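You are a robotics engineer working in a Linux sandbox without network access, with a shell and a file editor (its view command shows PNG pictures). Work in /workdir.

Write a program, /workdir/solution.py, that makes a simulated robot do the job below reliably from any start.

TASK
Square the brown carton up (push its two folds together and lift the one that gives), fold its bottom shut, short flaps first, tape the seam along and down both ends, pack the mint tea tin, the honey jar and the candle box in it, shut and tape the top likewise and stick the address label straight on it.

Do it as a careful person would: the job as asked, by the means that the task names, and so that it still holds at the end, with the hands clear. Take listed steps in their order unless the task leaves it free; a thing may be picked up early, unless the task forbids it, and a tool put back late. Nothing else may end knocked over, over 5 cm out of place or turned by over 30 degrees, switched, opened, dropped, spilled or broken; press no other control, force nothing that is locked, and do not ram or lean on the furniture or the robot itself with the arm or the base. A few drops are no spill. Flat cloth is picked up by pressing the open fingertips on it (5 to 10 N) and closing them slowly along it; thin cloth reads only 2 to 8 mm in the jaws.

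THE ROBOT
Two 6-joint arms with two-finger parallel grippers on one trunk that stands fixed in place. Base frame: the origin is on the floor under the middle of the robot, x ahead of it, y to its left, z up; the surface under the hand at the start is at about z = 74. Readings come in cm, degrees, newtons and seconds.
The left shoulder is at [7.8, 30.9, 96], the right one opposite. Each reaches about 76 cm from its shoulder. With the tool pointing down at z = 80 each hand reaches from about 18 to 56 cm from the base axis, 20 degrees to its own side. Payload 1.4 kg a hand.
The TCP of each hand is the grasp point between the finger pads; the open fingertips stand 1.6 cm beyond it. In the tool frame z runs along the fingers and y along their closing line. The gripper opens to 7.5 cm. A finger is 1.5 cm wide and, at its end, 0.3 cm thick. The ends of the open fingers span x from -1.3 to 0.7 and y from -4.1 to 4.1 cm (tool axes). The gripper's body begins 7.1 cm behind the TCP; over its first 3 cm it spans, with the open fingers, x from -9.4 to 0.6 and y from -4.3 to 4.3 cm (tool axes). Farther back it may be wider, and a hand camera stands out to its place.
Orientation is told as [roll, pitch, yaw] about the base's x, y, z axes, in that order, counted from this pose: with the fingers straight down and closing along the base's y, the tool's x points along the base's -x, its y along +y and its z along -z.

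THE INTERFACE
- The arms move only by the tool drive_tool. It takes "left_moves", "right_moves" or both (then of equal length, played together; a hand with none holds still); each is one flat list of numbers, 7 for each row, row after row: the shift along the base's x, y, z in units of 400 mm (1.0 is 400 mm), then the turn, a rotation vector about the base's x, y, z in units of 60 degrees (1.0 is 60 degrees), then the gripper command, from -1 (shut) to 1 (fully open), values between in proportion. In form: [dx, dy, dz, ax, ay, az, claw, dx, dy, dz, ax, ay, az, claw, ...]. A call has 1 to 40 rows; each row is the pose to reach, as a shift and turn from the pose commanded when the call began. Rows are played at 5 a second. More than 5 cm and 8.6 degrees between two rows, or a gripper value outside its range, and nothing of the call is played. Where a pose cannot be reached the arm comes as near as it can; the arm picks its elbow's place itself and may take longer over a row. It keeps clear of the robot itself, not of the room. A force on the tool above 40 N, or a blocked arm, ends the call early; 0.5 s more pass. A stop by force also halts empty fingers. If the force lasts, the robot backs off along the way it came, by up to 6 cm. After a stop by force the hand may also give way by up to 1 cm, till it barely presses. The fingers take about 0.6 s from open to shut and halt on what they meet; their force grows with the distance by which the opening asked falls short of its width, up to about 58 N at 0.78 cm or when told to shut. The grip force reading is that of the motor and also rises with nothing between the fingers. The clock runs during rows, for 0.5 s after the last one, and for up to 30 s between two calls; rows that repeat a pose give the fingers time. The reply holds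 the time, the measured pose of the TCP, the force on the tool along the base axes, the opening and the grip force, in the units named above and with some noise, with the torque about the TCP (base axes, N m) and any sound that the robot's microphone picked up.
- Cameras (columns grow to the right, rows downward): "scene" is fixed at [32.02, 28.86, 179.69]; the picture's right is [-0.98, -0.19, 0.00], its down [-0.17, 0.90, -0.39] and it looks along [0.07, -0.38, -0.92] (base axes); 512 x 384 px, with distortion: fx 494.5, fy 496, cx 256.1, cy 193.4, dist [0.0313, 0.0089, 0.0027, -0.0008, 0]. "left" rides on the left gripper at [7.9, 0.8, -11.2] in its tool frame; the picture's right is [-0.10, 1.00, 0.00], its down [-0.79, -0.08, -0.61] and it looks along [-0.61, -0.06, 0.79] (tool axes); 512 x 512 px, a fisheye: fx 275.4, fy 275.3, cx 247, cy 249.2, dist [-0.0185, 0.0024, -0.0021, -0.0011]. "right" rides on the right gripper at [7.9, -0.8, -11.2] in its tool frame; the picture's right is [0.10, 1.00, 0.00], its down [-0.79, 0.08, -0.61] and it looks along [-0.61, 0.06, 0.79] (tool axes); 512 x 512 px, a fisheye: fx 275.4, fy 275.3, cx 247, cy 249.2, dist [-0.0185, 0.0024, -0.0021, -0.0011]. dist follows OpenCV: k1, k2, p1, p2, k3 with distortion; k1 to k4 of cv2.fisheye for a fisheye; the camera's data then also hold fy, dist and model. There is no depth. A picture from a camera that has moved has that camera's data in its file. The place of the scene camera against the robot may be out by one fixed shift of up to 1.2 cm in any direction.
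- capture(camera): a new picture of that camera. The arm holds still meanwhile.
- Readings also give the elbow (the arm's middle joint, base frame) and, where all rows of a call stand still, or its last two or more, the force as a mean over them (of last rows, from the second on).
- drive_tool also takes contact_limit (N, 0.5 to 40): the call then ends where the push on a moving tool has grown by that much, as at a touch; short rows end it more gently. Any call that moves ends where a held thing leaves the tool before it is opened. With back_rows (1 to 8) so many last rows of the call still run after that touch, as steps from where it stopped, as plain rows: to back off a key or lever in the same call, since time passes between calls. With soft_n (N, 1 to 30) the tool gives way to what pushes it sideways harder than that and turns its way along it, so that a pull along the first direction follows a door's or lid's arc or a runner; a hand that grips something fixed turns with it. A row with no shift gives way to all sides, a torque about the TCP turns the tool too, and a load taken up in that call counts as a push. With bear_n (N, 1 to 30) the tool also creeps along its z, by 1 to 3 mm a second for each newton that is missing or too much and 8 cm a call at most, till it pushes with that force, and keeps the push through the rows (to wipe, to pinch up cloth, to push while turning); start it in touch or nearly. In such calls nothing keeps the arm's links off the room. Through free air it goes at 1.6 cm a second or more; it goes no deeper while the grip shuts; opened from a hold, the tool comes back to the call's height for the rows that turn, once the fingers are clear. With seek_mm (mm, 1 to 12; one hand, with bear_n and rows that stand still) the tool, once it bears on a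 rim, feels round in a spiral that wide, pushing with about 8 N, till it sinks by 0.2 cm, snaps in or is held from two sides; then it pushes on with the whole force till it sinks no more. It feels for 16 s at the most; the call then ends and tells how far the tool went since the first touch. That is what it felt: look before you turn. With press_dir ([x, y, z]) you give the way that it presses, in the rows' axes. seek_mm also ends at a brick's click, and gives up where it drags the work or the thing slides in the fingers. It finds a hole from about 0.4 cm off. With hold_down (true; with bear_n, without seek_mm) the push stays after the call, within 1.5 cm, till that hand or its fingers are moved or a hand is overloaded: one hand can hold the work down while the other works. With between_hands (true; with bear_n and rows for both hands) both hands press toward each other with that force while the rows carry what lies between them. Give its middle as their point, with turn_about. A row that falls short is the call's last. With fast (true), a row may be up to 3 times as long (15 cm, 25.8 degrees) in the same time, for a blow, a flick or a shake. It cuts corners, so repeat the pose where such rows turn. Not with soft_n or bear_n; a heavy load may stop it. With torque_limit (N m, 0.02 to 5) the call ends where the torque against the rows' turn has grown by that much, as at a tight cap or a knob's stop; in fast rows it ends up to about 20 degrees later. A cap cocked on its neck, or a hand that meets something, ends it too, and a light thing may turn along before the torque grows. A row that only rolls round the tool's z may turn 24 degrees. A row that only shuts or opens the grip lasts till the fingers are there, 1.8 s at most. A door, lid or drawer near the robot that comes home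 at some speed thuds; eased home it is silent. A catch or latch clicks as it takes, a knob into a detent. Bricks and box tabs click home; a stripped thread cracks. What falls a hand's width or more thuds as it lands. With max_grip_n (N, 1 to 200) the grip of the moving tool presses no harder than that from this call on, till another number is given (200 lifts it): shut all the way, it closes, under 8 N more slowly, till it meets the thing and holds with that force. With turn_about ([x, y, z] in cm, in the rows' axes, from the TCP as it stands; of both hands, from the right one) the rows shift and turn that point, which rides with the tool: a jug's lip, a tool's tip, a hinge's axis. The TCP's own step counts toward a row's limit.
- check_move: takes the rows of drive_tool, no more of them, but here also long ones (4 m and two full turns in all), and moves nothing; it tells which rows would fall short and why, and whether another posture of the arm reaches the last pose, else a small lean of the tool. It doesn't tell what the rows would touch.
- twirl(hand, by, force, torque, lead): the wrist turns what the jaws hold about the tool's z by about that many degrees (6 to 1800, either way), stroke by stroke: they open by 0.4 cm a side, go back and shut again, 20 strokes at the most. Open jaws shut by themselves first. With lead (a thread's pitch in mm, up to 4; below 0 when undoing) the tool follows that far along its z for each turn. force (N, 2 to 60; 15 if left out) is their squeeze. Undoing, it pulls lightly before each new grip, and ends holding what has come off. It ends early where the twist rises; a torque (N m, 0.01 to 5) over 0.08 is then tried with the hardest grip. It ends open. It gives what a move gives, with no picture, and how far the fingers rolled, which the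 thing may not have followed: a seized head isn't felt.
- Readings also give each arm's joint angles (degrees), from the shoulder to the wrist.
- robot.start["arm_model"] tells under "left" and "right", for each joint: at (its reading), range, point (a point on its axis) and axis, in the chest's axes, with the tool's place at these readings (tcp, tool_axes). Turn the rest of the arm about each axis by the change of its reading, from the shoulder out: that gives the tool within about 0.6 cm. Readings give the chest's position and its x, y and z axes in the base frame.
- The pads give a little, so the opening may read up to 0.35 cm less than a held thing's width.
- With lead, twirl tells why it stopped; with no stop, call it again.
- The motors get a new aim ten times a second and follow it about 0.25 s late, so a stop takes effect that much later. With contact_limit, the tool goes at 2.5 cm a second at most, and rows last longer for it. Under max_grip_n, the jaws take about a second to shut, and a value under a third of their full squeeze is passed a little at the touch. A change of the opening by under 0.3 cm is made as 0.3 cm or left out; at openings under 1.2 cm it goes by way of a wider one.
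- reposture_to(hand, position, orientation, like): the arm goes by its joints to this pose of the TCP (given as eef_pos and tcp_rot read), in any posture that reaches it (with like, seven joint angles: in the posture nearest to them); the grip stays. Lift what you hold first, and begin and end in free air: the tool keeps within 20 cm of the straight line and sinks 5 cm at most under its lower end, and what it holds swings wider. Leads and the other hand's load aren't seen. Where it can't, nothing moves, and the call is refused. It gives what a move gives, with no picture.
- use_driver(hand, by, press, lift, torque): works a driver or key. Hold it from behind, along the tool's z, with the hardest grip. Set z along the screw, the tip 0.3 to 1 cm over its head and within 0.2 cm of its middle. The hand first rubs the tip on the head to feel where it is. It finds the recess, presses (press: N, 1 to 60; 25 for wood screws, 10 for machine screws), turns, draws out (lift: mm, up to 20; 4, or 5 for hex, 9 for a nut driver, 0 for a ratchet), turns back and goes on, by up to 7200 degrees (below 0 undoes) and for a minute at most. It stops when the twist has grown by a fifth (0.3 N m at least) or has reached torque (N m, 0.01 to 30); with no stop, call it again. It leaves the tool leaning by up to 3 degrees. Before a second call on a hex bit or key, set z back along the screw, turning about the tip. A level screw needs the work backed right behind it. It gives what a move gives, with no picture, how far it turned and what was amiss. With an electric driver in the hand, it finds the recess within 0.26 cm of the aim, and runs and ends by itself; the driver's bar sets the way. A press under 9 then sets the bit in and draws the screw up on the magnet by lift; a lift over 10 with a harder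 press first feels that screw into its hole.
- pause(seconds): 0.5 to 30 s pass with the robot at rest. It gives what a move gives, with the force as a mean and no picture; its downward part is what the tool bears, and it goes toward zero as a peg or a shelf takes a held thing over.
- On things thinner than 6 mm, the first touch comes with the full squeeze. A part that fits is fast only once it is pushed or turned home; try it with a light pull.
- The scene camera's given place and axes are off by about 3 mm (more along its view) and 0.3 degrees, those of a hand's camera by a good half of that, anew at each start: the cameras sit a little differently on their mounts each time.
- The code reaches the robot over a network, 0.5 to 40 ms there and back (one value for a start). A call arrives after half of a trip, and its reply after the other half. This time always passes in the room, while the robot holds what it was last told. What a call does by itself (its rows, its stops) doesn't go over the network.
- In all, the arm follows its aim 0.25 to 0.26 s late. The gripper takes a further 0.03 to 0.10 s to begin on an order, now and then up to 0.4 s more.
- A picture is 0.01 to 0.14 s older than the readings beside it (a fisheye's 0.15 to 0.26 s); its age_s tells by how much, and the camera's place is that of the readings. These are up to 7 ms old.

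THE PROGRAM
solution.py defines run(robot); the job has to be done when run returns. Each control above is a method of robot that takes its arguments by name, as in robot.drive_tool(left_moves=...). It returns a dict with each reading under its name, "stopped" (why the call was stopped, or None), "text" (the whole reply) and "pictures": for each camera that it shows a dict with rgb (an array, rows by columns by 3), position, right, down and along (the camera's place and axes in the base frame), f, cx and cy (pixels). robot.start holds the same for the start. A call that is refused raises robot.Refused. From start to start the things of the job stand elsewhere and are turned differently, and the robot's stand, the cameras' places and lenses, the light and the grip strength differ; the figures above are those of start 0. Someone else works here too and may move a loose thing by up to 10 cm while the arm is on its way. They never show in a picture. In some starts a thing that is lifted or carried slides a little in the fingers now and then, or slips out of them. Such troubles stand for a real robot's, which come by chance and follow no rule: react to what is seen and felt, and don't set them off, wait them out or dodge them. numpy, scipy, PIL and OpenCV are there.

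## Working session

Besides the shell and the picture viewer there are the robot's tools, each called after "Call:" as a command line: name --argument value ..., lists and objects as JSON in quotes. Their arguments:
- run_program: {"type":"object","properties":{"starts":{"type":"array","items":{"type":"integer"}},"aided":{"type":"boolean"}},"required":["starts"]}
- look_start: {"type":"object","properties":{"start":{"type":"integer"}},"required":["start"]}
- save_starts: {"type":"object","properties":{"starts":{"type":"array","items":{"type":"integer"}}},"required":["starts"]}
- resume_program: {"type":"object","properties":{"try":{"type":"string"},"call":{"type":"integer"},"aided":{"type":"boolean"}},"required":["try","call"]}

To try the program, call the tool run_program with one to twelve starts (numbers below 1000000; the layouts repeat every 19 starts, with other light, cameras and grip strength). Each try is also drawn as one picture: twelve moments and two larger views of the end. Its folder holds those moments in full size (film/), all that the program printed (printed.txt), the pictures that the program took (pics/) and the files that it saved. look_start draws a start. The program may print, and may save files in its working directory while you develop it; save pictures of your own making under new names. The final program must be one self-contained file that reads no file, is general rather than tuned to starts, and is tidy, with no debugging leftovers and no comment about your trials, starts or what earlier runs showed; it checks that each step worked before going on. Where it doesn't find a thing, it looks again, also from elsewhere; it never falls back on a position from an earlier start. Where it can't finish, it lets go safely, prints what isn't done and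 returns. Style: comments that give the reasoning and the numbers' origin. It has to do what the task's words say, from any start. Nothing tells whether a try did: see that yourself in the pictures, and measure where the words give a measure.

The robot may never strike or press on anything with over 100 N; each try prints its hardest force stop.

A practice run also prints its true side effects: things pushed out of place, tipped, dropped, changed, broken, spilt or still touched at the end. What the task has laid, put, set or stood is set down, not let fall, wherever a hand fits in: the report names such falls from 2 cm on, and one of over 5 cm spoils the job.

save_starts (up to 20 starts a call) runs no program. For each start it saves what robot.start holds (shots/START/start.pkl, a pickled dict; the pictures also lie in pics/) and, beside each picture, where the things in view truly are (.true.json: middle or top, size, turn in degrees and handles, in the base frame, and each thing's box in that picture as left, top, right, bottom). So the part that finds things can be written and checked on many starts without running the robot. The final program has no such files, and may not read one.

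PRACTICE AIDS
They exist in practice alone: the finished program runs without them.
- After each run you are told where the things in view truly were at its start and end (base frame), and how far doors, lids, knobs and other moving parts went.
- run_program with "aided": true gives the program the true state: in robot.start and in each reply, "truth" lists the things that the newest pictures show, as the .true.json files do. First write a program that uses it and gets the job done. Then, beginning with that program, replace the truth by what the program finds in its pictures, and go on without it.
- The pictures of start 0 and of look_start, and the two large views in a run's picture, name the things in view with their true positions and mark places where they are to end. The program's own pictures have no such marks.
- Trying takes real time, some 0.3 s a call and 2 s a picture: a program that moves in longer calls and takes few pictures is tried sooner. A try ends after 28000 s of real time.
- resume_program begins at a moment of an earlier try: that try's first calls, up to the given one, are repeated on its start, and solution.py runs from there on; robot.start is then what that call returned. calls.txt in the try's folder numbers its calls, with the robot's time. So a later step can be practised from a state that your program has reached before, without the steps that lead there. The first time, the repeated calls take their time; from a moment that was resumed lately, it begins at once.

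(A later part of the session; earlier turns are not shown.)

```bash
cd /workdir && cat p/h_gun.py p/f_see.py
```

```text
# ---------------------------------------------------------------- carrying things

def in_hand(filling, g, G):
    """A thing's balls in the frame of a tool that has this pose in the thing's."""
    return np.c_[(filling[:, :3] - g) @ G, filling[:, 3]]


def pick_up(bench, arm, name, grip, gaps, squeeze, filling, load):
    """Lifts a thing. grip(thing): the tool's pose in its frame. gaps: of the open jaws and with the thing between them.

    filling: balls that fill it. load: its weight and its centre of mass. Both are in its frame.
    """
    rig, plan = bench.rig, []

    def hover(thing):
        plan[:] = g, G = grip(thing)
        return {arm: (thing.at(*g) + 7.5 * Z, thing.R @ G)}

    thing = bench.approach(name, hover, gap=gaps[0])
    g, G = plan
    rig.move(arm, (thing.at(*g) + 3 * Z, thing.R @ G), step=1.5)
    rig.settle(arm)
    rig.shift(arm, -3 * Z, step=0.8, hold=1)
    rig.jaws(arm, 0, max_grip_n=squeeze)
    if abs(arm.gap - gaps[1]) > 0.2 + gaps[1] / 10:
        raise Trouble(f'the fingers missed the {name}')
    arm.cargo = bench.things.pop(name), g, G
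    arm.held, arm.load = in_hand(filling, g, G), (load[0], (load[1] - g) @ G)
    rig.shift(arm, 6 * Z, step=1.5)


def set_down(bench, arm, place=None):
    """Sets what the hand carries on the table: at this place, or where it came from."""
    rig, (thing, g, G) = bench.rig, arm.cargo
    place = place or thing
    travel(rig, arm, (place.at(*g) + 7.5 * Z, place.R @ G), bench.space())
    rig.shift(arm, -3.5 * Z, step=1.5)
    rig.settle(arm)
    rig.shift(arm, -4 * Z, step=0.8, hold=1)
    arm.let_go()
    bench.note(place)
    rig.jaws(arm, max(6, arm.gap + 1.5))
    rig.shift(arm, 8 * Z, step=2, hold=2)
    return bench.look(place, arm)


def withdraw(bench):
    """Ends whatever the hands were at: they put back what they carry, let go of the carton and go to their sides."""
    rig = bench.rig
    for arm in rig.arms:
        arm.trim = np.zeros(6)
        with suppress(Stopped):
            if arm.cargo:
                rig.jaws(arm, 0)
            elif arm.grip == 0 and arm.gap > 0.15:
                rig.jaws(arm, max(3.5, arm.gap + 1.5))
        if arm.cargo and arm.gap < 1:
            # It has slipped out, and will be looked for under the hand.
            (thing, g, G), (p, R) = arm.cargo, arm.pose
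            x, y, _ = p - R @ G.T @ g
            bench.note(replace(thing, x=x, y=y, yaw=thing.yaw + rotvec(R @ G.T @ thing.R.T)[2]))
            arm.let_go()
    for arm in rig.arms * 2:
        with suppress(Stopped):       # if one arm is in the other's way, that one gets free at its second turn
            back_off(rig, arm, bench.space(), 4)
    for arm in sorted(rig.arms, key=lambda arm: bool(arm.cargo)):
        if arm.cargo:
            set_down(bench, arm)
        park(rig, arm, bench.space().plus(boxes_of(bench.doubts)))


# ---------------------------------------------------------------- the tape gun

# In the gun's frame: where its handle is gripped, its roller, and its centre of mass (from the torque that it causes).
HANDLE, ROLLER, GUN_MASS, GUN_WEIGHT = vec(-5.5, -1.7, 2.5), vec(14, -4.9, 2.9), vec(3, 0.3, 2.6), 4.2
HANDLE_WIDTH = 2.17
GUN_BALLS = np.vstack([balls(ring(3.65, 1.05, 2.9, 2.8, 8)[:, 0], 2.7), balls(grid([-14, -11, -8], [-1.65], [2.9]), 1.6),
                       balls(grid([10], [-2], [1.6, 4.2]), 1.5), balls(grid([14], [-4.9], [1.4, 4.4]), 1.2)])
# Only with the hand's camera toward the roller does the wrist have the range for a whole seam. As the gun lies at first,
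# the wrist cannot turn that far, so it is first laid aside at another angle with the plain grip.
# The work grips go by the angle of the flaps underneath: once they are shut, the carton is lower and the hand has to lean more.
# It then grips nearer to the handle's end, which its body would meet.
PLAIN_GRIP = HANDLE, ry(-18) @ DOWN
WORK_GRIPS = {0: (HANDLE, ry(-20) @ rz(180) @ DOWN), 90: (HANDLE + (-2, 0, 0.6), ry(-32) @ rz(180) @ DOWN)}


def take_gun(bench, grip):
    pick_up(bench, bench.right, GUN.name, grip, (6, HANDLE_WIDTH), 200, GUN_BALLS, (GUN_WEIGHT, GUN_MASS))


def move_gun(bench, place):
    """Lays the gun at this place, with a grip as near to the plain one as the arm can take both here and there."""
    arm = bench.right

    def there(gun, slack):
        return max(norm(gun.at() - place.at()), abs(wrap(gun.yaw - place.yaw)) / 3) < slack

    def grip(gun):
        aside, lean, flip = np.vstack([grid(range(-40, 41, 5), (-18, -30, -42), [0]), grid(range(-40, 41, 5), (-18, -4, 10), [180])]).T
        g, G = HANDLE + 0.03 * abs(aside)[:, None] * Z, rx(aside) @ ry(lean) @ rz(flip) @ DOWN
        margins = [arm.solve(now.placed(g) + up * Z, now.R @ G)[1] for now in (gun, place) for up in (0, 8)]
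        best = np.argmin(strain(np.min(margins, 0)) + abs(aside) + abs(lean + 18) / 6 + flip / 90)
        return g[best], G[best]

    if not there(bench.things[GUN.name], 2):
        take_gun(bench, grip)
        if not there(set_down(bench, arm, place), 3.5):
            raise Trouble('the tape gun has not come to its place')


def lay_gun_aside(bench, flat):
    """Lays the gun out of the way of the flat carton's next place, and so that it can be taken up for work."""
    arm, gun = bench.right, bench.homes[GUN.name]
    room = np.vstack([GUN_BALLS + (0, 0, 0, 2), GUN_BALLS * (1, 1, 0, 0)])

    def awkward(places):
        guns = replace(gun, x=places[:, 0], y=places[:, 1], yaw=places[:, 2])
        margins = [arm.solve(guns.at(*g) + up * Z, guns.R @ G)[1] for g, G in (PLAIN_GRIP, *WORK_GRIPS.values()) for up in (0, 8)]
        near = box_distance(guns.placed(GUN_BALLS[:, :3]), flat.boxes()[:4]) - GUN_BALLS[:, 3]
        return 3 * strain(np.min(margins, 0)) + 2 * np.maximum(8 - near.min(1), 0) ** 2

    bench.gun_place = bench.best_place(gun, (gun.x, min(gun.y, -58), gun.yaw + 15), (5, 5, 20), room, awkward)
    move_gun(bench, bench.gun_place)
# ---------------------------------------------------------------- seeing

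def hidden(eye, points, boxes):
    """Whether a box stands between the eye and each point. The boxes count as a little smaller than they are."""
    start = points + unit(eye - points) * 0.3
    blocked = np.zeros(points.shape[:-1], bool)
    for centre, R, half in boxes:
        a, way = (start - centre) @ R, (eye - start) @ R + 1e-9
        reach = np.sign(way) * np.maximum(half - 0.3, 0.02)
        blocked |= np.maximum(((-reach - a) / way).max(-1), 0) < np.minimum(((reach - a) / way).min(-1), 1)
    return blocked


class View:
    """A picture prepared for fitting models to it. Some forty are needed at once, so they are kept in 16-bit fixed point."""

    ONE = 4096

    def __init__(self, camera, rig):
        self.camera = camera
        free, rgb = self.free_of_robot(rig), camera.rgb.astype(np.float32)
        self.free = np.int16(free * self.ONE)
        # The table, which fills most of the picture, gives the camera's brightness and colour cast.
        light = np.log(cv2.GaussianBlur(rgb, (0, 0), 1) + 12) @ np.float32([[1 / 3, 1, 0], [1 / 3, -1, 1], [1 / 3, 0, -1]])
        table = camera.project(grid(range(28, 58, 2), range(-60, 30, 2), [TABLE]))[None]
        table = self.read(light * self.ONE, table)[self.read(self.free, table) > 0.9]
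        self.tint = np.int16((light - np.median(table[table[:, 1] > 0.15] if len(table) > 30 else light[free], 0)) * self.ONE)
        # Edges as vectors of twice their angle, so that opposite gradients add up and grain cancels out.
        smooth = np.sqrt(cv2.GaussianBlur(rgb, (0, 0), 0.8))
        gx, gy = cv2.Sobel(smooth, -1, 1, 0), cv2.Sobel(smooth, -1, 0, 1)
        energy = (gx * gx + gy * gy).sum(-1)
        scale = self.free / (energy + cv2.GaussianBlur(energy, (0, 0), 2) + 4 * np.median(energy[free]))
        self.edges = np.int16(np.dstack([(gy * gy - gx * gx).sum(-1) * scale, -2 * (gx * gy).sum(-1) * scale]))
        self.blurred = {}

    def free_of_robot(self, rig):
        camera = self.camera
        mask = camera.mask.copy()
        boxes = BODY[1:] if camera.name == 'scene' else []
        for arm in rig.arms:
            q, gap = camera.postures[arm.name]
            if arm.name != camera.name:
                boxes = boxes + link_boxes(arm.side, arm.true(q), gap, arm.shift)
            elif gap > 1:
                # Each finger moves about 22 pixels for each cm that it opens.
                for half, side in ((GRIPPER_OUTLINE[:8], 1), (GRIPPER_OUTLINE[8:], -1)):
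                    cv2.fillConvexPoly(mask, cv2.convexHull(np.int32([*half, *(half + (side * 11 * gap, 0))])), 0)
        for centre, R, half in boxes:
            corners = centre + grid(*[(-1, 0, 1)] * 3) * (half + 0.5) @ R.T
            ahead = unit(corners - camera.p) @ camera.R[:, 2] > 0.2
            if ahead.sum() > 2:
                cv2.fillConvexPoly(mask, cv2.convexHull(np.int32(camera.project(corners[ahead]))), 0)
        return cv2.erode(mask, np.ones((5, 5)), borderValue=0) > 0

    def read(self, picture, pixels):
        return cv2.remap(picture, pixels.astype(np.float32), None, cv2.INTER_LINEAR) / np.float32(self.ONE)

    def sees(self, points, boxes):
        return self.read(self.free, self.camera.project(points)[None])[0] * ~hidden(self.camera.p, points, boxes)

    def edge_match(self, points, directions, blur):
        """About 1 where the picture has an edge at the point and along the direction, about 0 in grain."""
        if blur not in self.blurred:
            self.blurred[blur] = cv2.GaussianBlur(self.edges, (0, 0), blur)
        pixels = self.camera.project(points)
        way = unit(self.camera.project(points + directions * 0.1) - pixels + 1e-6)
        found = self.read(self.blurred[blur], pixels) * (1.3 + 0.5 * blur)
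        return found[..., 0] * (way[..., 0] ** 2 - way[..., 1] ** 2) + found[..., 1] * 2 * way[..., 0] * way[..., 1]

    def tint_match(self, points, tints):
        pixels = self.camera.project(points)
        off = (self.read(self.tint, pixels) - tints) / TINT_SPREAD
        free = self.read(self.free, pixels)
        return np.exp(-dot(off, off) / 2) * free, free


def peak(candidates, scores):
    """The middle of the candidates that score nearly best."""
    return candidates[scores >= scores.max() - 0.05 * np.ptp(scores)].mean(0)


def colour_score(views, thing):
    if not thing.spots:
        return 0
    points = thing.placed(np.vstack(list(thing.spots.values())))
    tints = np.vstack([[TINTS[name]] * len(own) for name, own in thing.spots.items()])
    match, seen = sum(np.array(view.tint_match(points, tints)) for view in views)
    return (match / (seen + 1)).mean(-1)


def edge_score(views, model, boxes, blur, samples):
    """A function that tells for an array of models how well the edges are found that are in sight as this one stands.

    A score of 0.5 means that most of them are.
    """
    seen = np.array([view.sees(model.edges()[0], boxes + model.boxes()) > 0.9 for view in views])
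    pick = np.random.default_rng(0).permutation(np.flatnonzero(seen.any(0)))[:samples]
    seen = seen[:, pick]

    def score(models):
        points, directions = np.broadcast_arrays(*models.edges(pick))
        found = [view.edge_match(points[:, own], directions[:, own], blur).sum(1) for view, own in zip(views, seen) if own.any()]
        return sum(found, np.zeros(len(points))) / max(seen.sum(), 12)

    return score


def vary(model, reach, score, tries):
    """The model with the fields named in reach changed, by no more than that, so that its score is highest."""
    now, span = vec(*[getattr(model, name) for name in reach]), vec(*reach.values())
    best, least = search(lambda x: -score(replace(model, **dict(zip(reach, x.T)))), now - span, now + span, tries, 3)
    return replace(model, **dict(zip(reach, best))), -least


def locate(views, model, far, turn, others=(), **more):
    """Finds a thing within far cm and turn degrees of where the model has it; more: other fields to fit, and by how much.

    Returns the fitted model and its score.
    """
    if model.name == JAR.name and not model.tip:
        turn = 0      # it looks the same from all sides
    boxes, guesses = boxes_of(others), [model]
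    radius = norm((model.edges()[0] - model.at())[:, :2]).max()

    def taken(models):
        """A thing does not stand in another one: the tin's lid is as golden as the jar's."""
        return box_distance(models.at(0, 0, 4), boxes) < 0.7

    if far > 2:
        steps, turns = np.arange(-far, far, 1.3), np.linspace(-turn, turn, 1 + 2 * round(turn * radius / 90))
        places = grid(model.x + steps, model.y + steps, model.yaw + turns)
        by_edges, scores = edge_score(views, model, boxes, 5, 50), []
        for part in np.array_split(places, 1 + len(places) // 3000):
            models = replace(model, x=part[:, 0], y=part[:, 1], yaw=part[:, 2])
            scores.append((colour_score(views, models) if model.spots else by_edges(models)) - taken(models))
        scores, guesses = np.concatenate(scores), []
        # Creases and print look much like edges, so the best few places all get a closer look.
        for _ in range(3 if model.spots else 5):
            x, y, yaw = places[scores.argmax()]
            guesses.append(replace(model, x=x, y=y, yaw=yaw))
            scores[norm(places[:, :2] - (x, y)) < 3] = -9
    reach, fits = dict(x=2, y=2, yaw=min(turn, 200 / radius), **more), []
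    for guess in guesses:
        points = guess.edges()[0]
        near = sorted(views, key=lambda view: -view.sees(points, boxes).mean() / norm(view.camera.p - guess.at()))[:6]
        by_edges = edge_score(near, guess, boxes, 3.5, 70)
        guess = vary(guess, reach, lambda models: by_edges(models) + colour_score(near, models) / 2, 700)[0]
        guess, score = vary(guess, {name: span * 0.3 for name, span in reach.items()}, edge_score(near, guess, boxes, 2, 120), 150)
        fits.append((score + colour_score(near, replace(guess, x=vec(guess.x))) - taken(guess), guess, near))
    _, model, near = max(fits, key=lambda fit: fit[0])
    model, score = vary(model, {name: span * 0.12 for name, span in reach.items()}, edge_score(near, model, boxes, 1, 400), 100)
    return model, 0 if taken(model) else score


def flap_angle(views, carton, name, low, high):
    """The angle in this range at which the pictures show the flap's edges best, and its score."""
    panel = 4 + (SHORT + LONG).index(name)
    angles = np.arange(low, high + 1, 1.5)
    points, directions = replace(carton, **{name: angles}).edges(CARTON_MARKS[:, 0] == panel)
    boxes = [solid for i, solid in enumerate(carton.boxes()) if i != panel]
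    others = np.delete(carton.panels(), panel, 0)
    outlines = others[:, None, 0] + rectangle(0, 0, 0, 2, 2, 0.1)[:, 0, :2] @ others[:, 1:]
    found = seen = 0
    for view in views:
        # An edge counts for little where another panel explains it.
        worth = cv2.polylines(np.full_like(view.free, view.ONE), np.int32(view.camera.project(outlines) + 0.5), True, 0.3 * view.ONE, 5)
        weights = view.sees(points.reshape(-1, 3), boxes).reshape(len(angles), -1) * view.read(worth, view.camera.project(points))
        found, seen = found + (view.edge_match(points, directions, 2) * weights).sum(1), seen + weights.sum(1)
    score = found / np.maximum(seen, 0.4 * len(views) * points.shape[1])
    # Where the pictures show little, the angle that was expected is the likelier one.
    best = (score + 0.12 * np.exp(-((angles - getattr(carton, name)) / 15) ** 2)).argmax()
    return angles[best], score[best]
```

```bash
cd /workdir && cat p/e_things.py; cat s1.py; cat p/z_dev.py
```

```text
# ---------------------------------------------------------------- what the things look like

# Colours as brightness, log(red/green) and log(green/blue), each against the table's, as the pictures show them.
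TINTS = {'red': (-0.35, 0.72, -0.13), 'crimson': (-0.35, 0.58, -0.33), 'orange': (-0.2, 0.2, 0.48), 'gold': (0.05, -0.08, 0.33),
         'green': (-0.85, -0.5, 0), 'white': (0.45, -0.21, -0.28), 'black': (-0.5, -0.22, -0.31), 'honey': (-0.1, 0.2, 0.9)}
TINT_SPREAD = vec(0.45, 0.14, 0.18)


def rectangle(u, v, z, length, width, step=2.5):
    """Points along a level rectangle and its direction there, as an array of (point, direction)."""
    corners = vec(u, v, z) + vec((-1, -1, 0), (1, -1, 0), (1, 1, 0), (-1, 1, 0)) * vec(length, width, 0) / 2
    marks = []
    for a, b in zip(corners, np.roll(corners, -1, 0)):
        count = max(1, round(norm(b - a) / step))
        marks += [(a + (b - a) * t, unit(b - a)) for t in (np.arange(count) + 0.5) / count]
    return np.array(marks)


def ring(u, v, z, radius, count=14):
    turns = rz(np.arange(count) * 360 / count)
    return np.stack([vec(u, v, z) + turns[..., 0] * radius, turns[..., 1]], 1)


def posts(length, width, *heights):
    return np.array([(point, Z) for point in grid([-length / 2, length / 2], [-width / 2, width / 2], heights)])


def point_of(x, y, z):
    return np.stack(np.broadcast_arrays(x, y, z), -1)


@dataclass
class Thing:
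    """A rigid thing, in its own frame: u along it, v across it and the height above the table.

    Its place may be given by arrays, for as many places at once.
    """
    name: str
    solids: list       # boxes that fill it
    marks: list        # its sharp edges, as (point, direction)
    spots: dict        # colour: points that show this colour from most sides
    x: float = 0
    y: float = 0
    yaw: float = 0
    z: float = TABLE
    tip: float = 0     # 90 if it has toppled over toward u

    @property
    def R(self):
        return rz(self.yaw) @ ry(self.tip)

    @property
    def middle(self):
        return self.solids[0][0]

    def at(self, u=0.0, v=0.0, z=0.0):
        return point_of(self.x, self.y, self.z) + self.R @ vec(u, v, z)

    def placed(self, points):
        return self.at()[..., None, :] + points @ np.swapaxes(self.R, -1, -2)

    def boxes(self):
        return [(self.at(*centre), self.R @ R, half) for centre, R, half in self.solids]

    def edges(self, pick=slice(None)):
        marks = np.vstack(self.marks)[pick]
        return self.placed(marks[:, 0]), marks[:, 1] @ np.swapaxes(self.R, -1, -2)


# All sizes are measured in the pictures. The goods stand on the tray's floor, 0.6 cm above the table.
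TIN = Thing('mint tea tin', [box((0, 0, 4), (5, 5, 6.8))],
            [rectangle(0, 0, 7.35, 4.9, 4.9, 1.3), rectangle(0, 0, 6.2, 5, 5), rectangle(0, 0, 0.6, 4.8, 4.8), posts(4.8, 4.8, 2, 3.5, 5)],
            {'green': grid([-1.9, 1.9], [-1.9, 1.9], [1.3, 5.3]), 'gold': grid([-1.5, 1.5], [-1.5, 1.5], [7.3])})
JAR = Thing('honey jar', [box((0, 0, 3.8), (4.5, 4.5, 6.4), rz(turn)) for turn in (0, 45)],
            [ring(0, 0, 7, 2.35), ring(0, 0, 5.8, 2.45), ring(0, 0, 0.6, 2.45)],
            {'gold': ring(0, 0, 7, 1.7, 8)[:, 0], 'orange': ring(0, 0, 5, 2.3, 6)[:, 0]})
# A jar that has toppled shows its sides as lines, and the honey at both ends of its paper band.
HONEY = grid([-1.5], [-1.7, 0, 1.7], [1.1, 3, 5, 5.4])
LYING_JAR = replace(JAR, marks=[ring(0, 0, 7, 2.3), ring(0, 0, 5.9, 2.3), ring(0, 0, 0.7, 2.2), posts(0, 5.1, 1.6, 2.4, 3.2, 4, 4.8)],
                    spots={'gold': grid([-1.5], [-1.5, 0, 1.5], [6.6]), 'orange': HONEY, 'honey': HONEY})
CANDLES = Thing('candle box', [box((0, 0, 3.1), (9, 4.6, 5))],
                [rectangle(0, 0, 5.6, 9, 4.6, 1.5), rectangle(0, 0, 0.6, 9, 4.6), posts(9, 4.6, 1.8, 3.1, 4.4)],
                {'crimson': grid([-3.7, -1.2, 1.2, 3.7], [-1.6, 1.6], [1.5, 5])})
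TRAY = Thing('tray', [box((0, 0, 0.7), (22, 14, 1.4))], [rectangle(0, 0, 0.8, 21.3, 13.4, 1.5)], {})
# The label lies on its feeder and stands 2.4 cm out over its near end.
LABEL = Thing('label', [box((2.6, 0, 3.7), (11.8, 12, 7.4)), box((0, 0, 7.3), (11.4, 7.6, 0.3))], [rectangle(0, 0, 7.5, 11.4, 7.6, 1)],
              {'white': grid([-5.2, -1.5, 2, 5.2], [-3.3, 3.3], [7.5]), 'black': grid([0, 3.5, 7.2], [-4.9, 4.9], [4, 7.3])})
STUCK_LABEL = Thing('label on the carton', [], [rectangle(0, 0, 0, 11.4, 7.6, 1)], {'white': LABEL.spots['white'] * (1, 1, 0)})
# The tape gun lies on its side: handle, roll and roller.
GUN = Thing('tape gun', [box((-9.1, -1.65, 2.9), (12.4, 2.4, 3.2)), box((11, -3.2, 2.9), (8.5, 4, 5.6), rz(-35))]
            + [box((3.65, 1.05, 2.9), (10, 4.3, 5), rz(turn)) for turn in (0, 45, 90, 135)],
            [rectangle(-9.1, -1.65, 4.25, 12.2, 2, 1.5), rectangle(-9.1, -1.65, 1.5, 12.2, 2, 1.5), ring(3.65, 1.05, 5.4, 5.3, 20),
             ring(3.65, 1.05, 5.4, 3.7), ring(3.65, 1.05, 0.6, 5.3), ring(13.9, -4.8, 5.7, 1.05, 8)],
            {'red': np.vstack([grid([-14, -11, -8, -5], [-1.65], [2.2, 3.8]), ring(3.65, 1.05, 5.4, 2.3, 4)[:, 0]]),
             'orange': ring(3.65, 1.05, 5, 4.6, 8)[:, 0]})
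# The leaflet leans back on its stand; its place is the middle of its foot.
LEAFLET = Thing('leaflet', [box(ry(30.6) @ Z * 15.2, (1, 42, 30.6), ry(30.6))], [rectangle(-15.4, 0, 0, 30, 41.9) @ ry(120.6).T], {})

# The carton between the middle planes of its board.
LENGTH, WIDTH, HEIGHT, FLAP, BOARD = 22.05, 15.3, 9.6, 7.6, 0.35
FLAT = 3.5             # the angle between its walls as it lies flat
SHORT, LONG = ('left', 'right'), ('near', 'far')
# Points on its panels' edges: the panel, how far along each of its two sides, and which side the edge runs along.
# The hinges are left to the walls, and the corners to the long walls.
CARTON_MARKS = np.array([(panel, s, t, 1) for panel in range(12) for t in (1, -1)[:1 + (panel < 4)]
                         for s in np.linspace(-0.85, 0.85, 5 if panel % 4 < 2 else 7)]
                        + [(panel, s, t, 2) for panel in range(2, 12) for s in (1, -1) for t in (-0.6, 0, 0.6)])


@dataclass
class Carton:
    """u runs to its right end, v to its far wall and w to the end that is up. Lying, that end faces the robot.

    Its place and angles may be given by arrays, for as many cartons at once.
    """
    x: float
    y: float
    yaw: float
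    skew: float = 90       # the angle between its walls
    left: float = 0        # the flaps at the end that is up: 0 in line with their walls and 90 shut
    right: float = 0
    near: float = 0
    far: float = 0
    under: float = 0       # all flaps at the other end
    lying: float = 0       # 1 on its near wall, 0 on its end, and between these while it is turned
    taped: bool = False    # whether the end that is up is taped shut
    contents: tuple = ()   # boxes that fill what is packed, in its own frame
    name = 'carton'
    spots = {}

    @property
    def R(self):
        return rz(self.yaw) @ rx(90 * self.lying)

    def at(self, u=0.0, v=0.0, w=0.0):
        on_wall, on_end = 0.2 + WIDTH / 2 * sin(self.skew), HEIGHT / 2 + max(0.2, FLAP * cos(self.under))
        z = on_wall * sin(90 * self.lying) + on_end * cos(90 * self.lying)
        return point_of(self.x, self.y, TABLE + z) + self.R @ vec(u, v, w)

    def slid(self, u):
        return replace(self, x=self.x + u * cos(self.yaw), y=self.y + u * sin(self.yaw))

    def wall(self, name):
        """The middle of a wall, half its length as a vector, and its inward normal."""
        R = self.R
        along, across = R[..., 0] * LENGTH / 2, apply(R, rz(self.skew)[..., 0]) * WIDTH / 2
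        side = -1 if name in ('left', 'near') else 1
        if name in SHORT:
            return self.at() + side * along, across, side * unit(np.cross(R[..., 2], across))
        return self.at() + side * across, along, -side * R[..., 1]

    def flap(self, name, angle, end=1):
        """The middle of a flap's hinge, the flap's direction from there, and the direction in which it folds."""
        middle, _, inward = self.wall(name)
        up, angle = end * self.R[..., 2], np.asarray(angle)[..., None]
        # The short flaps fold in under the long ones, so their hinges lie a board's thickness lower.
        hinge = middle + up * (HEIGHT / 2 - 0.4 * (name in SHORT))
        return hinge, up * cos(angle) + inward * sin(angle), inward * cos(angle) - up * sin(angle)

    def panels(self):
        """The walls, the upper flaps and the other flaps, each as its middle and half of each of its sides."""
        walls, flaps = [], {1: [], -1: []}
        for name in SHORT + LONG:
            middle, along, _ = self.wall(name)
            walls += [middle, along, self.R[..., 2] * (HEIGHT / 2 - 0.4 * (name in SHORT))]
            for end, angle in ((1, getattr(self, name)), (-1, self.under)):
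                hinge, out, _ = self.flap(name, angle, end)
                flaps[end] += [hinge + out * FLAP / 2, along - unit(along) * 0.2, out * FLAP / 2]
        vectors = np.stack(np.broadcast_arrays(*walls, *flaps[1], *flaps[-1]), -2)
        return vectors.reshape(*vectors.shape[:-2], 12, 3, 3)

    def boxes(self):
        board = [(middle, np.column_stack([unit(a), unit(b), unit(np.cross(a, b))]), vec(norm(a), norm(b), BOARD / 2))
                 for middle, a, b in self.panels()]
        return board + [(self.at(*centre), self.R @ R, half) for centre, R, half in self.contents]

    def edges(self, pick=slice(None)):
        panel, s, t, way = CARTON_MARKS[pick].T
        panels, panel = self.panels(), panel.astype(int)
        points = panels[..., panel, 0, :] + s[:, None] * panels[..., panel, 1, :] + t[:, None] * panels[..., panel, 2, :]
        return points, unit(panels)[..., panel, way.astype(int), :]


def boxes_of(things):
    return [solid for thing in things for solid in thing.boxes()]
DSTEPS = dict(zip('aside open square bottom tape over spread tin jar candles top tape2 label press back'.split(), [*STEPS.values(), put_gun_back]))
def dev_steps(bench, first, last='back'):
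    names = list(DSTEPS)
    for k in names[names.index(first):names.index(last) + 1]: attempt(bench, k, DSTEPS[k]); mark(bench, k)
    if last == 'back': withdraw(bench)
def dev_main(robot):
    bench = dev_survey(robot); mark(bench, 'survey'); dev_steps(bench, 'aside')
# ---------------------------------------------------------------- DEV ONLY
import re, pickle, sys, time, contextlib, traceback, os
np.set_printoptions(precision=1, suppress=True, linewidth=200)
Arm.amends = np.zeros(3)
class Dev:
    n = 0; truth = {}; fresh = {}; pics = []; calls = 0; reply = {'text': ''}
def note_truth(reply):
    Dev.fresh = {t['name'].replace('brown carton ', ''): t for t in reply.get('truth', [])}; Dev.truth.update(Dev.fresh)
def fmt(v, d=1): return ' '.join(f'{x:.{d}f}' for x in v)
def flaps_text():
    T = Dev.fresh; sh = lambda k: ''.join(w[0].upper() if w == 'back' else w[0] for w in k.split()[:2])
    out = [f"{sh(k)}={t['now']:.0f}" for k, t in sorted(T.items(), key=lambda k: k[0].split()[1:]) if 'now' in t and 'flap' in k and abs(t['now']) > 1.5 and not ('bottom' in k and abs(t['now'] - 90) < 0.5)]
    for k in ('left wall', 'right wall', 'back wall'):
        if k in T: out.append('th=%.0f' % (T[k]['now'] if k[0] != 'b' else 180 - T[k]['now'])); break
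    if 'brown carton' in T: t = T['brown carton']; out.append(f"{fmt(t['centre'])} y{t['yaw']:.0f} t{t['tilt']}")
    return ' '.join(out)
class Spy:
    def __init__(s, robot): Dev.last = robot.start; s.r = robot; s.start = robot.start; s.Refused = robot.Refused; note_truth(robot.start)
    def __getattr__(s, k):
        def call(**kw):
            r = getattr(s.r, k)(**kw); Dev.n += 1
            if k != 'check_move': note_truth(r); Dev.reply = r
            if k == 'drive_tool': Dev.last = r
            return r
        return call
_drive, _capture = Rig.drive, Rig.capture
def drive(self, part, options):
    try: _drive(self, part, options)
    except Unreachable as e: Dev.reply = dict(Dev.last, text='', stopped='UNREACHABLE ' + re.sub(r'(, \d+)+|; another.*', '', str(e))); raise
    finally:
        extra = [l for l in Dev.reply['text'].split('\n') if not l.startswith(('clock', 'left_', 'right_', 'chest', 'left joints', 'right joints'))]
        print(f'[{Dev.n}]', ' | '.join(f"{a.name[0]} {fmt(a.goal[0] + a.goal[1] @ TIP)} e {fmt(a.lag)} F {fmt(Dev.reply[a.name + '_force'], 0)}" + (f' gap {a.gap}' if abs(a.gap - a.grip) > 0.15 else '') for a in part[0]), '|', flaps_text(), *(['!!', Dev.reply['stopped'], *extra] if extra or Dev.reply['stopped'] else []))
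def capture(self, name):
    c = _capture(self, name); c.truth = dict(Dev.truth); c.fresh = set(Dev.fresh); c.n = Dev.n; Dev.pics.append(c); return c
Rig.drive, Rig.capture = drive, capture
class Pickler(pickle.Pickler):
    def persistent_id(s, o):
        if isinstance(o, Spy): return 'robot'
        if isinstance(o, type) and o.__name__ in globals() and globals()[o.__name__] is o and o.__module__ == __name__: return 'class:' + o.__name__
def save(obj, path):
    with open(path, 'wb') as f: Pickler(f).dump(obj)
def load(path, robot=None):
    with open(path, 'rb') as f:
        u = pickle.Unpickler(f); u.persistent_load = lambda k: robot if k == 'robot' else globals()[k[6:]]; return u.load()
def resume(robot, pattern):
    import glob
    def off(f):
        b = load(f, robot)[0]; return sum(norm(a.reading[0] - robot.start[a.name + '_eef_pos']) for a in b.rig.arms)
    f = min(glob.glob('/workdir/runs/' + pattern), key=off); print('RESUME', f, off(f)); bench, Dev.n, Dev.truth = load(f, robot); Dev.start = int(re.search(r'start(\d+)', f)[1])
    if not hasattr(bench, 'gun_place'): bench.gun_place = bench.things['tape gun']
    return bench
TRUE = {'mint tea tin': ('mint tea tin', 0, 90), 'honey jar': ('honey jar', 0, 1e-3), 'candle box': ('candle box', 0, 180), 'tray': ('gift tray', 0, 180), 'label': ('address label', 90, 360), 'label on the carton': ('address label', 90, 180), 'tape gun': ('red tape gun', 0, 360)}
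def true_carton(T):
    for a, b in (('left wall', 'right wall'), ('brown carton', 'back wall')):
        if a in T and b in T and 'brown carton' in T: return (vec(*T[a]['centre']) + T[b]['centre']) / 2, T['brown carton']['yaw']
def error_of(t, T):
    if t.name == 'carton':
        c = true_carton(T)
        if c: return vec(*(t.at() - c[0]), wrap(t.yaw - c[1], 180))
    elif t.name in TRUE and TRUE[t.name][0] in T:
        k, dy, period = TRUE[t.name]; x, y, _ = t.at(*t.middle) if t.tip else t.at(); return vec(x - T[k]['centre'][0], y - T[k]['centre'][1], 0, wrap(t.yaw - T[k]['yaw'] - dy, period))
def report(bench, model, found, score, fits):
    e = error_of(found, Dev.truth); g = getattr(bench, 'gauge', 0)
    print('  LOOK', found.name, fmt((found.x, found.y, found.yaw)), ('skew %.0f' % found.skew if found.name == 'carton' else ''), 'moved', fmt((found.x - model.x, found.y - model.y, found.yaw - model.yaw)), 'score %.2f' % score, *['(%.2f)' % f[1] for f in fits[1:]], 'err', '?' if e is None else fmt(e - g))
    for c in Dev.pics[-len(bench.views):]: c.found = found
def report_fits(bench, fits, scores):
    t = Dev.truth.get(fits[0][0].name)
    print('  FITS', fits[0][0].name, *[f'| tip {f.tip} {fmt(f.at(*f.middle))} y{f.yaw:.0f} e{s:.2f} c{c - s:.2f}' for (f, s), c in zip(fits, scores)], '' if t is None else f"| TRUE {fmt(t['centre'])} y{t['yaw']:.0f} t{t['tilt']}", f'<{Dev.n}>')
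    views, bench.views = bench.views, []; save((bench, fits[0][0].name, t), f'fits_{Dev.n}.pkl'); bench.views = views
def mark(bench, name):
    views, bench.views = bench.views, []; save((bench, Dev.n, Dev.truth), f'state_{name}.pkl'); bench.views = views
    print('MARK', name, 'call', Dev.n, 'cpu %.0f' % time.process_time(), 'clock', Dev.reply.get('clock') if isinstance(Dev.reply, dict) else '')
def dev_survey(robot):
    bench = survey(robot)
    E = {k: error_of(t, Dev.truth) for k, t in bench.things.items()}; E = {k: e for k, e in E.items() if e is not None}
    bench.gauge = np.median(list(E.values()), 0) * (1, 1, 0, 0) if E else 0
    print('gauge', bench.gauge, *[f'| {k[:3]} {fmt(e - bench.gauge)}' for k, e in E.items()])
    return bench
def run(robot):
    t = time.time()
    with open('out.txt', 'w', buffering=1) as f, contextlib.redirect_stdout(f):
        try: dev_main(Spy(robot))
        except Exception: traceback.print_exc(file=f); sys.stderr.write('EXC\n')
    for c in Dev.pics: c.rgb = c.mask = None
    save(Dev.pics, 'pics.pkl'); print('wall', round(time.time() - t), 'cpu', round(time.process_time()))
def true_roller(bench):
    T = Dev.fresh; g = T.get('red tape gun'); c = bench.carton
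    pair = next(((a, b) for a, b in (('left wall', 'right wall'), ('brown carton', 'back wall')) if a in T and b in T), None)
    if g is None or 'brown carton' not in T: return None
    R = rz(c.yaw + wrap(T['brown carton']['yaw'] - c.yaw, 180))
    if pair: mid = (vec(*T[pair[0]]['centre']) + T[pair[1]]['centre']) / 2
    else: d = vec(*T['brown carton']['centre']); s = np.sign((c.at() - d) @ R[:, 1]); mid = d + R @ vec(0.35, 7.63 * s, 0)
    G = bench.right.pose[1] @ WORK_GRIPS[c.under][1].T; a = unit(vec(*g['centre']) - g['handles'][0]); b = G @ unit(vec(9.36, 1.75, 0))
    return (vec(*g['centre']) + turned(np.degrees(np.cross(b, a))) @ G @ vec(14, -4.9, 0) - mid) @ R
def show_roller(stroke, want, press, pull):
    bench = stroke.bench; t = true_roller(bench); G = bench.carton.R.T @ bench.right.pose[1] @ WORK_GRIPS[bench.carton.under][1].T
    h = ' '.join(l[7:] for l in Dev.reply['text'].split('\n') if l.startswith('heard'))
    print(f'<{Dev.n}>', fmt(want[::2]), 'F', fmt((press, pull)), '| is', fmt(stroke.roller), 'L%.0f' % np.degrees(np.arctan2(-G[2, 0], G[0, 0])), 'a%.1f' % stroke.aside, '| T', '?' if t is None else fmt(t), h)
_play = Rig.play
def trace(rows=3, every=0, cams=('scene',)):
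    """plays in short calls, with pictures"""
    def play(self, all_rows, **o):
        n = len(next(iter(all_rows.values())))
        if not rows or len(all_rows) < Dev.trace_arms: return _play(self, all_rows, **o)
        for k, i in enumerate(range(0, n, rows)):
            _play(self, {a: own[i:i + rows] for a, own in all_rows.items()}, **o)
            if every and k % every == 0:
                for c in cams: self.capture(c)
    Rig.play = play
Dev.trace_arms = 2
```

```bash
cd /workdir && ls runs/145_start4017 runs/145_start4019 | head -40; cat runs/145_start4017/printed.txt; cat runs/145_start4019/printed.txt; cat p/c_plan.py
```

```text
runs/145_start4017:
calls.txt
film
film.png
pics
printed.txt
solution.py

runs/145_start4019:
calls.txt
film
film.png
pics
printed.txt
solution.py
An attempt to fold its bottom failed: the left hand is held up.
An attempt to fold its bottom failed: the carton is not to be seen.
An attempt to fold its bottom failed: no hand can take the carton's corner.
An attempt to fold its bottom failed: no hand can take the carton's corner.
An attempt to fold its bottom failed: no hand can take the carton's corner.
Not done: fold its bottom, tape its bottom, turn it over, spread its top flaps, pack the mint tea tin, pack the honey jar, pack the candle box, fold the top, tape the top, lay the label on, press the label down. Reason: no hand can take the carton's corner.
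An attempt to tape its bottom failed: stopped in row 5 (right hand): the held thing left the tool; the commanded pose is now the measured one.
An attempt to tape its bottom failed: the right arm cannot reach [ 66. -35.  84.].
An attempt to tape its bottom failed: the right arm cannot reach [ 66. -35.  84.].
An attempt to tape its bottom failed: the right arm cannot reach [ 66. -35.  84.].
An attempt to tape its bottom failed: the right arm cannot reach [ 66. -35.  84.].
Not done: tape its bottom, turn it over, spread its top flaps, pack the mint tea tin, pack the honey jar, pack the candle box, fold the top, tape the top, lay the label on, press the label down. Reason: the right arm cannot reach [ 66. -35.  84.].
An attempt to put the tape gun back failed: the right arm cannot reach [ 66. -35.  84.].
An attempt to put the tape gun back failed: the right arm cannot reach [ 66. -35.  84.].
An attempt to put the tape gun back failed: the right arm cannot reach [ 66. -35.  84.].
An attempt to put the tape gun back failed: the right arm cannot reach [ 66. -35.  84.].
An attempt to put the tape gun back failed: the right arm cannot reach [ 66. -35.  84.].
Not done: put the tape gun back. Reason: the right arm cannot reach [ 66. -35.  84.].
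# ---------------------------------------------------------------- clearance and paths

# The robot's own platform, mast and head, measured in its pictures, and the table.
PLATFORM = box((0, 0, 84), (31.6, 90, 8.4))
BODY = [PLATFORM, box((-4.6, 0, 115), (7, 7, 60)), box((-3, 0, 146), (20, 26, 16))]
# The robot's guard goes by the commanded posture, which lies some centimetres beyond that of a hand that presses.
PLATFORM_BERTH = (PLATFORM[0] + 3 * X, *PLATFORM[1:])
ARM_BASES = [box((6, y, 93.5), (10, 10, 11)) for y in (-30, 30)]
TABLE_TOP = box((60, 0, TABLE - 5), (90, 200, 10))
EYE = vec(7.9, 0.8, -11.2)             # the left hand's camera in its tool frame; the right one's is mirrored

# Tool rotations to choose from: every 10 degrees of lean, and every 15 degrees about the fingers.
ROTATIONS = np.array([rz(way) @ ry(-lean) @ rz(roll - way) @ DOWN for lean in range(0, 100, 10)
                      for way in np.arange(0, 360, 360 / max(1, round(30 * sin(lean)))) for roll in range(0, 360, 15)])


def hand_balls(side, gap):
    """Balls (x, y, z, radius) that outline the hand in the tool frame.

    A finger is a wedge: from its end it thickens by 21 degrees on the outside and widens by 55 degrees toward -x.
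    """
    rows, half = [], gap / 2
    for back in (0, 1, 2, 3.2, 4.5, 5.9):
        thick, wide = 0.3 + 0.39 * back, 1.1 + 1.45 * back
        rows += [(x, y, 1.6 - back, 0) for x in np.linspace(0.3, 0.3 - wide, 2 + int(back / 2)) for y in (-half - thick, half + thick)]
        r, cores = (0.9 * thick, [0]) if gap < 1 else (thick / 2, [-half - thick / 2, half + thick / 2])
        rows += [(x, y, 1.6 - back, r) for x in np.linspace(0.3 - r, 0.3 - wide + 1.8 * r, 3) for y in cores if back]
    rails = ((-5.3, max(3.6, half + 1.9)), (-7.5, 3.5))
    rows += [(x, y, z, 0.8) for x in np.linspace(-8.7, -0.3, 5) for z, wide in rails for y in np.linspace(-wide, wide, 5)]
    rows += [(-4.4, 0, z, 3.0) for z in (-10, -12.5, -15, -17.5)]
    rows += [(8.6, 0.8 * side, -12.1, 1.9), (5.2, 0.5 * side, -12, 1.1), (2, 0.3 * side, -11.6, 1.1)]
    return np.array(rows)


def forearm_start(joints, axes):
    """The forearm is cranked: it starts beside the elbow."""
    d = joints[3] - joints[2]
    return joints[3] - (d * cos(ELBOW_BEND) + np.cross(axes[1], d) * sin(ELBOW_BEND)) * cos(ELBOW_BEND)


def wrist_motor(joints, axes):
    """The fifth joint's motor stands out along its axis."""
    return joints[4] + 6.5 * unit(np.cross(joints[4] - joints[3], axes[1]))


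def arm_balls(side, q, hand):
    """Centres, for each row of q, and radii of the hand's balls and of 13 more along the arm, the upper arm's last."""
    p, R, joints, axes = chain(side, q)
    crank = forearm_start(joints, axes)
    links = [wrist_motor(joints, axes), joints[4], joints[3]]
    links += [joints[3] + (crank - joints[3]) * t for t in (0.17, 0.34, 0.5, 0.67, 0.84)]
    links += [joints[2] + (joints[1] - joints[2]) * t for t in (0.2, 0.4, 0.6)] + [joints[2], crank]
    centres = np.concatenate([p[:, None] + hand[:, :3] @ R.transpose(0, 2, 1), np.stack(links, 1)], 1)
    return centres, np.r_[hand[:, 3], 3.6, 3.8, 4.6, 4.8, [4.2] * 7, 6, 6]


def link_boxes(side, q, gap, shift=0):
    p, R, joints, axes = chain(side, q)
    crank, motor = forearm_start(joints, axes), wrist_motor(joints, axes)
    hand = (((-1.5, 0, 0.1), (4, gap + 2, 3)), ((-3.5, 0, -3), (8, gap + 5, 3)), ((-4.5, 0, -6.4), (10, max(9, gap + 5.7), 4)),
            ((-4.4, 0, -14), (6, 6, 10)), ((6, 0.8 * side, -12), (8, 3.5, 3.5)))
    boxes = [box(p + R @ vec(*centre), size, R) for centre, size in hand]
    boxes += [bar(joints[3], joints[4], 6.5, axes[1]), bar(joints[4], motor, 6.4, axes[1]), bar(crank, joints[3], 8, axes[1]),
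              bar(joints[1], joints[2], 7.5, axes[1]), box((joints[2] + crank) / 2, (10, 10, 15), frame(crank - joints[2], axes[1]))]
    return [(centre + shift, axes, half) for centre, axes, half in boxes]


@dataclass
class Space:
    """What an arm has to keep clear of."""
    things: list
    work: list = ()        # what the fingertips are to touch: the nearer to them, the less room is asked for
    guarded: list = ()     # the other arm as the robot believes it to stand, which its own guard goes by

    def plus(self, things=(), work=()):
        return Space([*self.things, *things], [*self.work, *work], self.guarded)

    def beside(self, arm, q=None, gap=None):
        """The same with this arm standing in it."""
        q, gap = arm.aim if q is None else q, arm.grip if gap is None else gap
        p, R = arm.pose_at(q)
        held = [box(p + R @ ball[:3], [1.8 * ball[3]] * 3, R) for ball in arm.held]
        return Space([*self.things, *link_boxes(arm.side, arm.true(q), gap, arm.shift), *held], self.work,
                     [*self.guarded, *link_boxes(arm.side, q, gap)])


def clearance(arm, q, gap, space):
    """The least distance between the arm and the things in space, for each row of q."""
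    q, bare = np.atleast_2d(q), hand_balls(arm.side, gap)
    hand = np.vstack([bare, arm.held])
    centres, radii = arm_balls(arm.side, arm.true(q), hand)
    centres += arm.shift
    room = box_distance(centres, space.things) - radii
    if len(space.work):
        far = np.r_[norm(np.c_[hand[:, 0], abs(hand[:, 1]) - gap / 2, hand[:, 2]] - TIP), [30] * 13]
        near = box_distance(centres, space.work) - radii + 0.3 * (far < 3)
        room = np.minimum(room, np.where(far < 1.5, 9, near * np.maximum(1, 10 / np.maximum(far, 1))))
    centres, radii = arm_balls(arm.side, q, bare)
    # check_move shows that the guard steps in at up to 1.5 cm from the other arm and 0.7 cm from the body.
    guard = (box_distance(centres, space.guarded) - radii).min(1) - 1.5
    body = (box_distance(centres[:, :-5], BODY + ARM_BASES) - radii[:-5]).min(1) - 0.7
    return np.minimum(room.min(1), np.minimum(guard, body))


def strain(margin, room=2.0):
    """Cost of a posture: nothing with 12 degrees to the joints' limits and 2 cm of room."""
    return np.where(margin < 1, 999 - 5 * margin, np.maximum(2 - margin / 6, 0) ** 2 + 9 * np.maximum(2 - room, 0) ** 2)


def digging(R):
    """Cost of pressing down hard: with their flat side toward the card, the thin fingertips dig into it and get caught."""
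    return 300 * np.maximum(abs(R[..., 2, 1]) - 0.45, 0) ** 2


def posture_cost(arm, p, R, gap, space, wish=0, room=2.0, keep=300):
    """The cost of each pose, on top of wish. Clearance is dear, so all but the most promising are ruled out."""
    q, margin = arm.solve(p, R)
    cost = strain(margin) + wish
    best = np.argsort(cost)[:keep]
    total = cost + 999
    total[best] = cost[best] + 9 * np.maximum(room - clearance(arm, q[best], gap, space), 0) ** 2
    if len(q) == 1: print('      m %.0f c %.1f' % (margin[0], clearance(arm, q, gap, space)[0]), end='')  # DEV
    return total


def best_hand(arms, cost, low, high, what):
    """The arm and the parameters with the least cost(arm, rows of parameters)."""
    plans = {arm: search(lambda x: cost(arm, x), low, high, 700, 4) for arm in arms}
    arm = min(plans, key=lambda arm: plans[arm][1])
    cost(arm, plans[arm][0][None]); print('  hand', what, arm.name, plans[arm][0], *['%.0f' % plan[1] for plan in plans.values()])  # DEV
    if plans[arm][1] > 150:
        raise Trouble(f'no hand can {what}')
    return arm, plans[arm][0]


def thread(arm, stages, gap=0, stiff=1.0, keep=400):
    """Picks one pose of each stage (positions, rotations, costs, space) so that all fit and the joints move little.

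    Returns the poses and their total cost.
    """
    layers = []
    for positions, rotations, costs, space in stages:
        positions = np.broadcast_to(positions, (len(rotations), 3))
        q, margin = arm.solve(positions, rotations)
        costs = costs + 0 * margin
        ok = np.flatnonzero(margin >= 1)
        if not len(ok):
            raise Trouble(f'the {arm.name} arm cannot reach {positions[0].round()}')
        # Clearance is dear, so it is reckoned for a random share of the candidates when there are very many.
        ok = ok[np.argsort(strain(margin[ok]) + costs[ok] + RANDOM.uniform(0, 2, len(ok)))[:4 * keep]]
        cost = strain(margin[ok], clearance(arm, q[ok], gap, space)) + costs[ok]
        best = np.argsort(cost)[:keep]
        ok, cost, back = ok[best], cost[best], None
        if layers:
            q0, cost0 = layers[-1][2:4]
            ways = cost0 + stiff * (dot(q[ok], q[ok])[:, None] + dot(q0, q0) - 2 * q[ok] @ q0.T) / 900
            back, cost = ways.argmin(1), cost + ways.min(1)
        layers.append((positions[ok], rotations[ok], q[ok], cost, back))
    k = layers[-1][3].argmin()
    total, poses = layers[-1][3][k], []
    for positions, rotations, _, _, back in layers[::-1]:
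        poses.append((positions[k], rotations[k]))
        k = None if back is None else back[k]
    return poses[::-1], total


def blend(keys, rotations):
    """A function that interpolates the rotations given at these values of its argument."""
    if len(keys) == 1:
        return lambda key: rotations[0]
    order = np.argsort(keys)
    slerp = Slerp(vec(*keys)[order], Rotation.from_matrix(np.array(rotations)[order]))
    return lambda key: slerp(np.clip(key, min(keys), max(keys))).as_matrix()


def plan_tips(rig, paths, keys, space_at, choices=None, pressing=(), stiff=3.0):
    """Chooses how the hands stand while their fingertips follow {arm: function of a key}.

    choices: {arm: function of a key that gives the rotations to choose from}. pressing: the arms that press down at the end.
    Returns {arm: function from a key to a pose}.
    """
    chosen = {}
    for arm in list(paths) * len(paths):      # two hands take turns, each making way for the other
        other, stages = rig.other(arm), []
        for i, key in enumerate(keys):
            point, space = paths[arm](key), space_at(arm, key)
            if other in chosen:
                space = space.beside(other, other.solve(*chosen[other][i])[0], 0)
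            elif other in paths:
                way = unit(unit((paths[other](key) - point) * (1, 1, 0)) + 0.7 * other.side * Y)
                space = space.plus([box((paths[other](key) + point) / 2 + 19 * way, (40, 60, 60), frame(Z, way))])
            else:
                space = space.beside(other)
            rotations = choices[arm](key) if choices else ROTATIONS
            stages.append((point - rotations @ TIP, rotations, digging(rotations) / 3 * (arm in pressing and key == keys[-1]), space))
        chosen[arm], _ = thread(arm, stages, 0, stiff)
        print('  tips', arm.name, 'cost %.0f' % _, [np.round(R[:, 2], 2).tolist() for _, R in (chosen[arm][0], chosen[arm][-1])])  # DEV

    def poses(arm):
        rotation = blend(keys, [R for _, R in chosen[arm]])
        return lambda key: tip_at(paths[arm](key), rotation(key))

    return {arm: poses(arm) for arm in paths}


def backed(pose, by):
    """The pose drawn back along the fingers."""
    return pose[0] - pose[1][..., 2] * by, pose[1]


def raised(pose, by):
    return pose[0] + Z * by, pose[1]


def joint_line(side, q0, q1, step, turn):
    """Postures on the straight line in joint space, no farther apart than this at the tool."""
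    p, R = forward(side, q0 + np.linspace(0, 1, 9)[:, None] * (q1 - q0))
    longest = max(norm(np.diff(p, axis=0)).max() / step, norm(rotvec(R[1:] @ R[:-1].transpose(0, 2, 1))).max() / turn)
    count = max(1, math.ceil(8 * longest))
    return q0 + np.arange(1, count + 1)[:, None] / count * (q1 - q0)


def find_path(arm, q0, q1, gap, space, upright, room):
    """Postures to pass on the way to q1, found by growing a tree of free lines from each end until they meet.

    upright: a direction in the tool frame that is to stay within 40 degrees of up.
    """
    ends = np.array([q0, q1])
    end_room, end_places = clearance(arm, ends, gap, space), forward(arm.side, ends)[0]
    if end_room[1] < -1:
        raise Trouble(f'there is no room for the {arm.name} arm')

    def advance(a, b):
        """The postures on the line from a to b as far as it is free, and whether that is all of it."""
        q = joint_line(arm.side, a, b, 1.5, 4)
        # Where an end lies close to something, the room asked for grows with the distance from that end.
        needed = np.minimum((end_room - 0.25 + 0.15 * norm(forward(arm.side, q)[0][:, None] - end_places)).min(1), room)
        level = np.full(len(q), True) if upright is None else (arm.pose_at(q)[1] @ upright)[:, 2] > cos(40)
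        for i in range(0, len(q), 12):
            free = level[i:i + 12] & (clearance(arm, q[i:i + 12], gap, space) >= needed[i:i + 12])
            if not free.all():
                return q[:i + free.argmin()], False
        return q, True

    def grow(tree, q):
        """A tree is a list of paths from its end. Extends the path that comes nearest to q."""
        path = min(tree, key=lambda path: norm((path[-1] - q) * (2, 2, 2, 1, 1, 0.5)))
        line, there = advance(path[-1], q)
        if there or len(line) > 1:
            tree.append(path + [line[-1 if there else -2]])
        return there

    trees = [[q0]], [[q1]]
    met = grow(trees[0], q1)
    trees[1].append([q1, q1])
    for i in range(1200):
        if met:
            break
        own, other = trees[i % 2], trees[1 - i % 2]
        p, R = arm.pose_at(own[RANDOM.integers(len(own))][-1])
        spread = RANDOM.uniform(0.5, 4)
        via, margin = arm.solve(p + spread * (RANDOM.normal(0, 2, 3) + Z * RANDOM.uniform(0, 4) - R[:, 2] * RANDOM.uniform(0, 3)),
                                turned(RANDOM.normal(0, 7 * spread, 3)) @ R)
        count = len(own)
        if margin > 2 and abs(via[4] - 90) < 80:
            grow(own, via)
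        met = len(own) > count and grow(other, own[-1][-1])
    if not met:
        raise Trouble(f'no free way for the {arm.name} arm')
    rest, path = trees[0][-1][1:] + trees[1][-1][-2::-1], [q0]
    while rest:
        k = next((k for k in range(len(rest) - 1, 0, -1) if advance(path[-1], rest[k])[1]), 0)
        path, rest = path + [rest[k]], rest[k + 1:]
    return path[1:]


def travel(rig, arm, pose, space, gap=None, upright=None, hold=1):
    """Takes an arm through free air to a pose."""
    q, margin = arm.solve(*pose)
    if margin < -1:
        raise Trouble(f'the {arm.name} arm cannot reach {pose[0].round()}')
    arm.grip, arm.trim = arm.grip if gap is None else gap, np.zeros(6)
    for room in (2, 3.5, 5):
        path = find_path(arm, arm.aim, q, max(arm.grip, arm.gap), space.beside(rig.other(arm)), upright, room)
        postures = np.vstack([joint_line(arm.side, a, b, 3.5, 7) for a, b in zip([arm.aim] + path, path)] + [q] * hold)
        try:
            return rig.play({arm: [(posture, NO_FORCE) for posture in postures]})
        except Unreachable:
            if room == 5:
                raise


def back_off(rig, arm, space, far=6):
    """Frees a hand that may be touching something, by the short straight move that gains the most room."""
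    space = space.beside(rig.other(arm))
    if clearance(arm, arm.q, arm.grip, space) < 3:
        p, R = arm.pose
        ways = unit(RANDOM.normal(0, 0.7, (120, 3)) - R[:, 2] + Z / 2)
        postures = [np.clip(arm.solve(p + ways * far * share, np.tile(R, (120, 1, 1)))[0], Q_MIN + 3, Q_MAX - 3)
                    for share in (0.15, 0.4, 0.7, 1)]
        best = np.argmax(sum(clearance(arm, q, arm.grip, space) - 99 * (arm.margin(q) < -9) for q in postures) - 4 * ways @ R[:, 2])
        rig.play({arm: [(arm.q, NO_FORCE)] + [(q[best], NO_FORCE) for q in postures]})


def bring(rig, poses, space, gap, hold=1):
    """Takes each arm in {arm: pose} there. If the second still stands in the way of the first, it goes aside."""
    first, *others = poses
    for other in others:
        if clearance(first, first.solve(*poses[first])[0], gap, Space([]).beside(other)) < 4:
            park(rig, other, space)
    for arm, pose in poses.items():
        # Jaws that are still shutting as they arrive could catch a flap.
        if gap < arm.gap - 2 and clearance(arm, arm.aim, gap, space) > 3:
            rig.jaws(arm, gap)
        travel(rig, arm, pose, space, gap, hold=hold)


def park(rig, arm, space):
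    """Takes an arm out to its own side, high over the table and out of the other's way."""
    travel(rig, arm, arm.pose_at(vec(-35, -10, 98, 72, 90, 0)), space, gap=0)
    if norm(arm.lag) > 1:
        rig.restate(arm)
```

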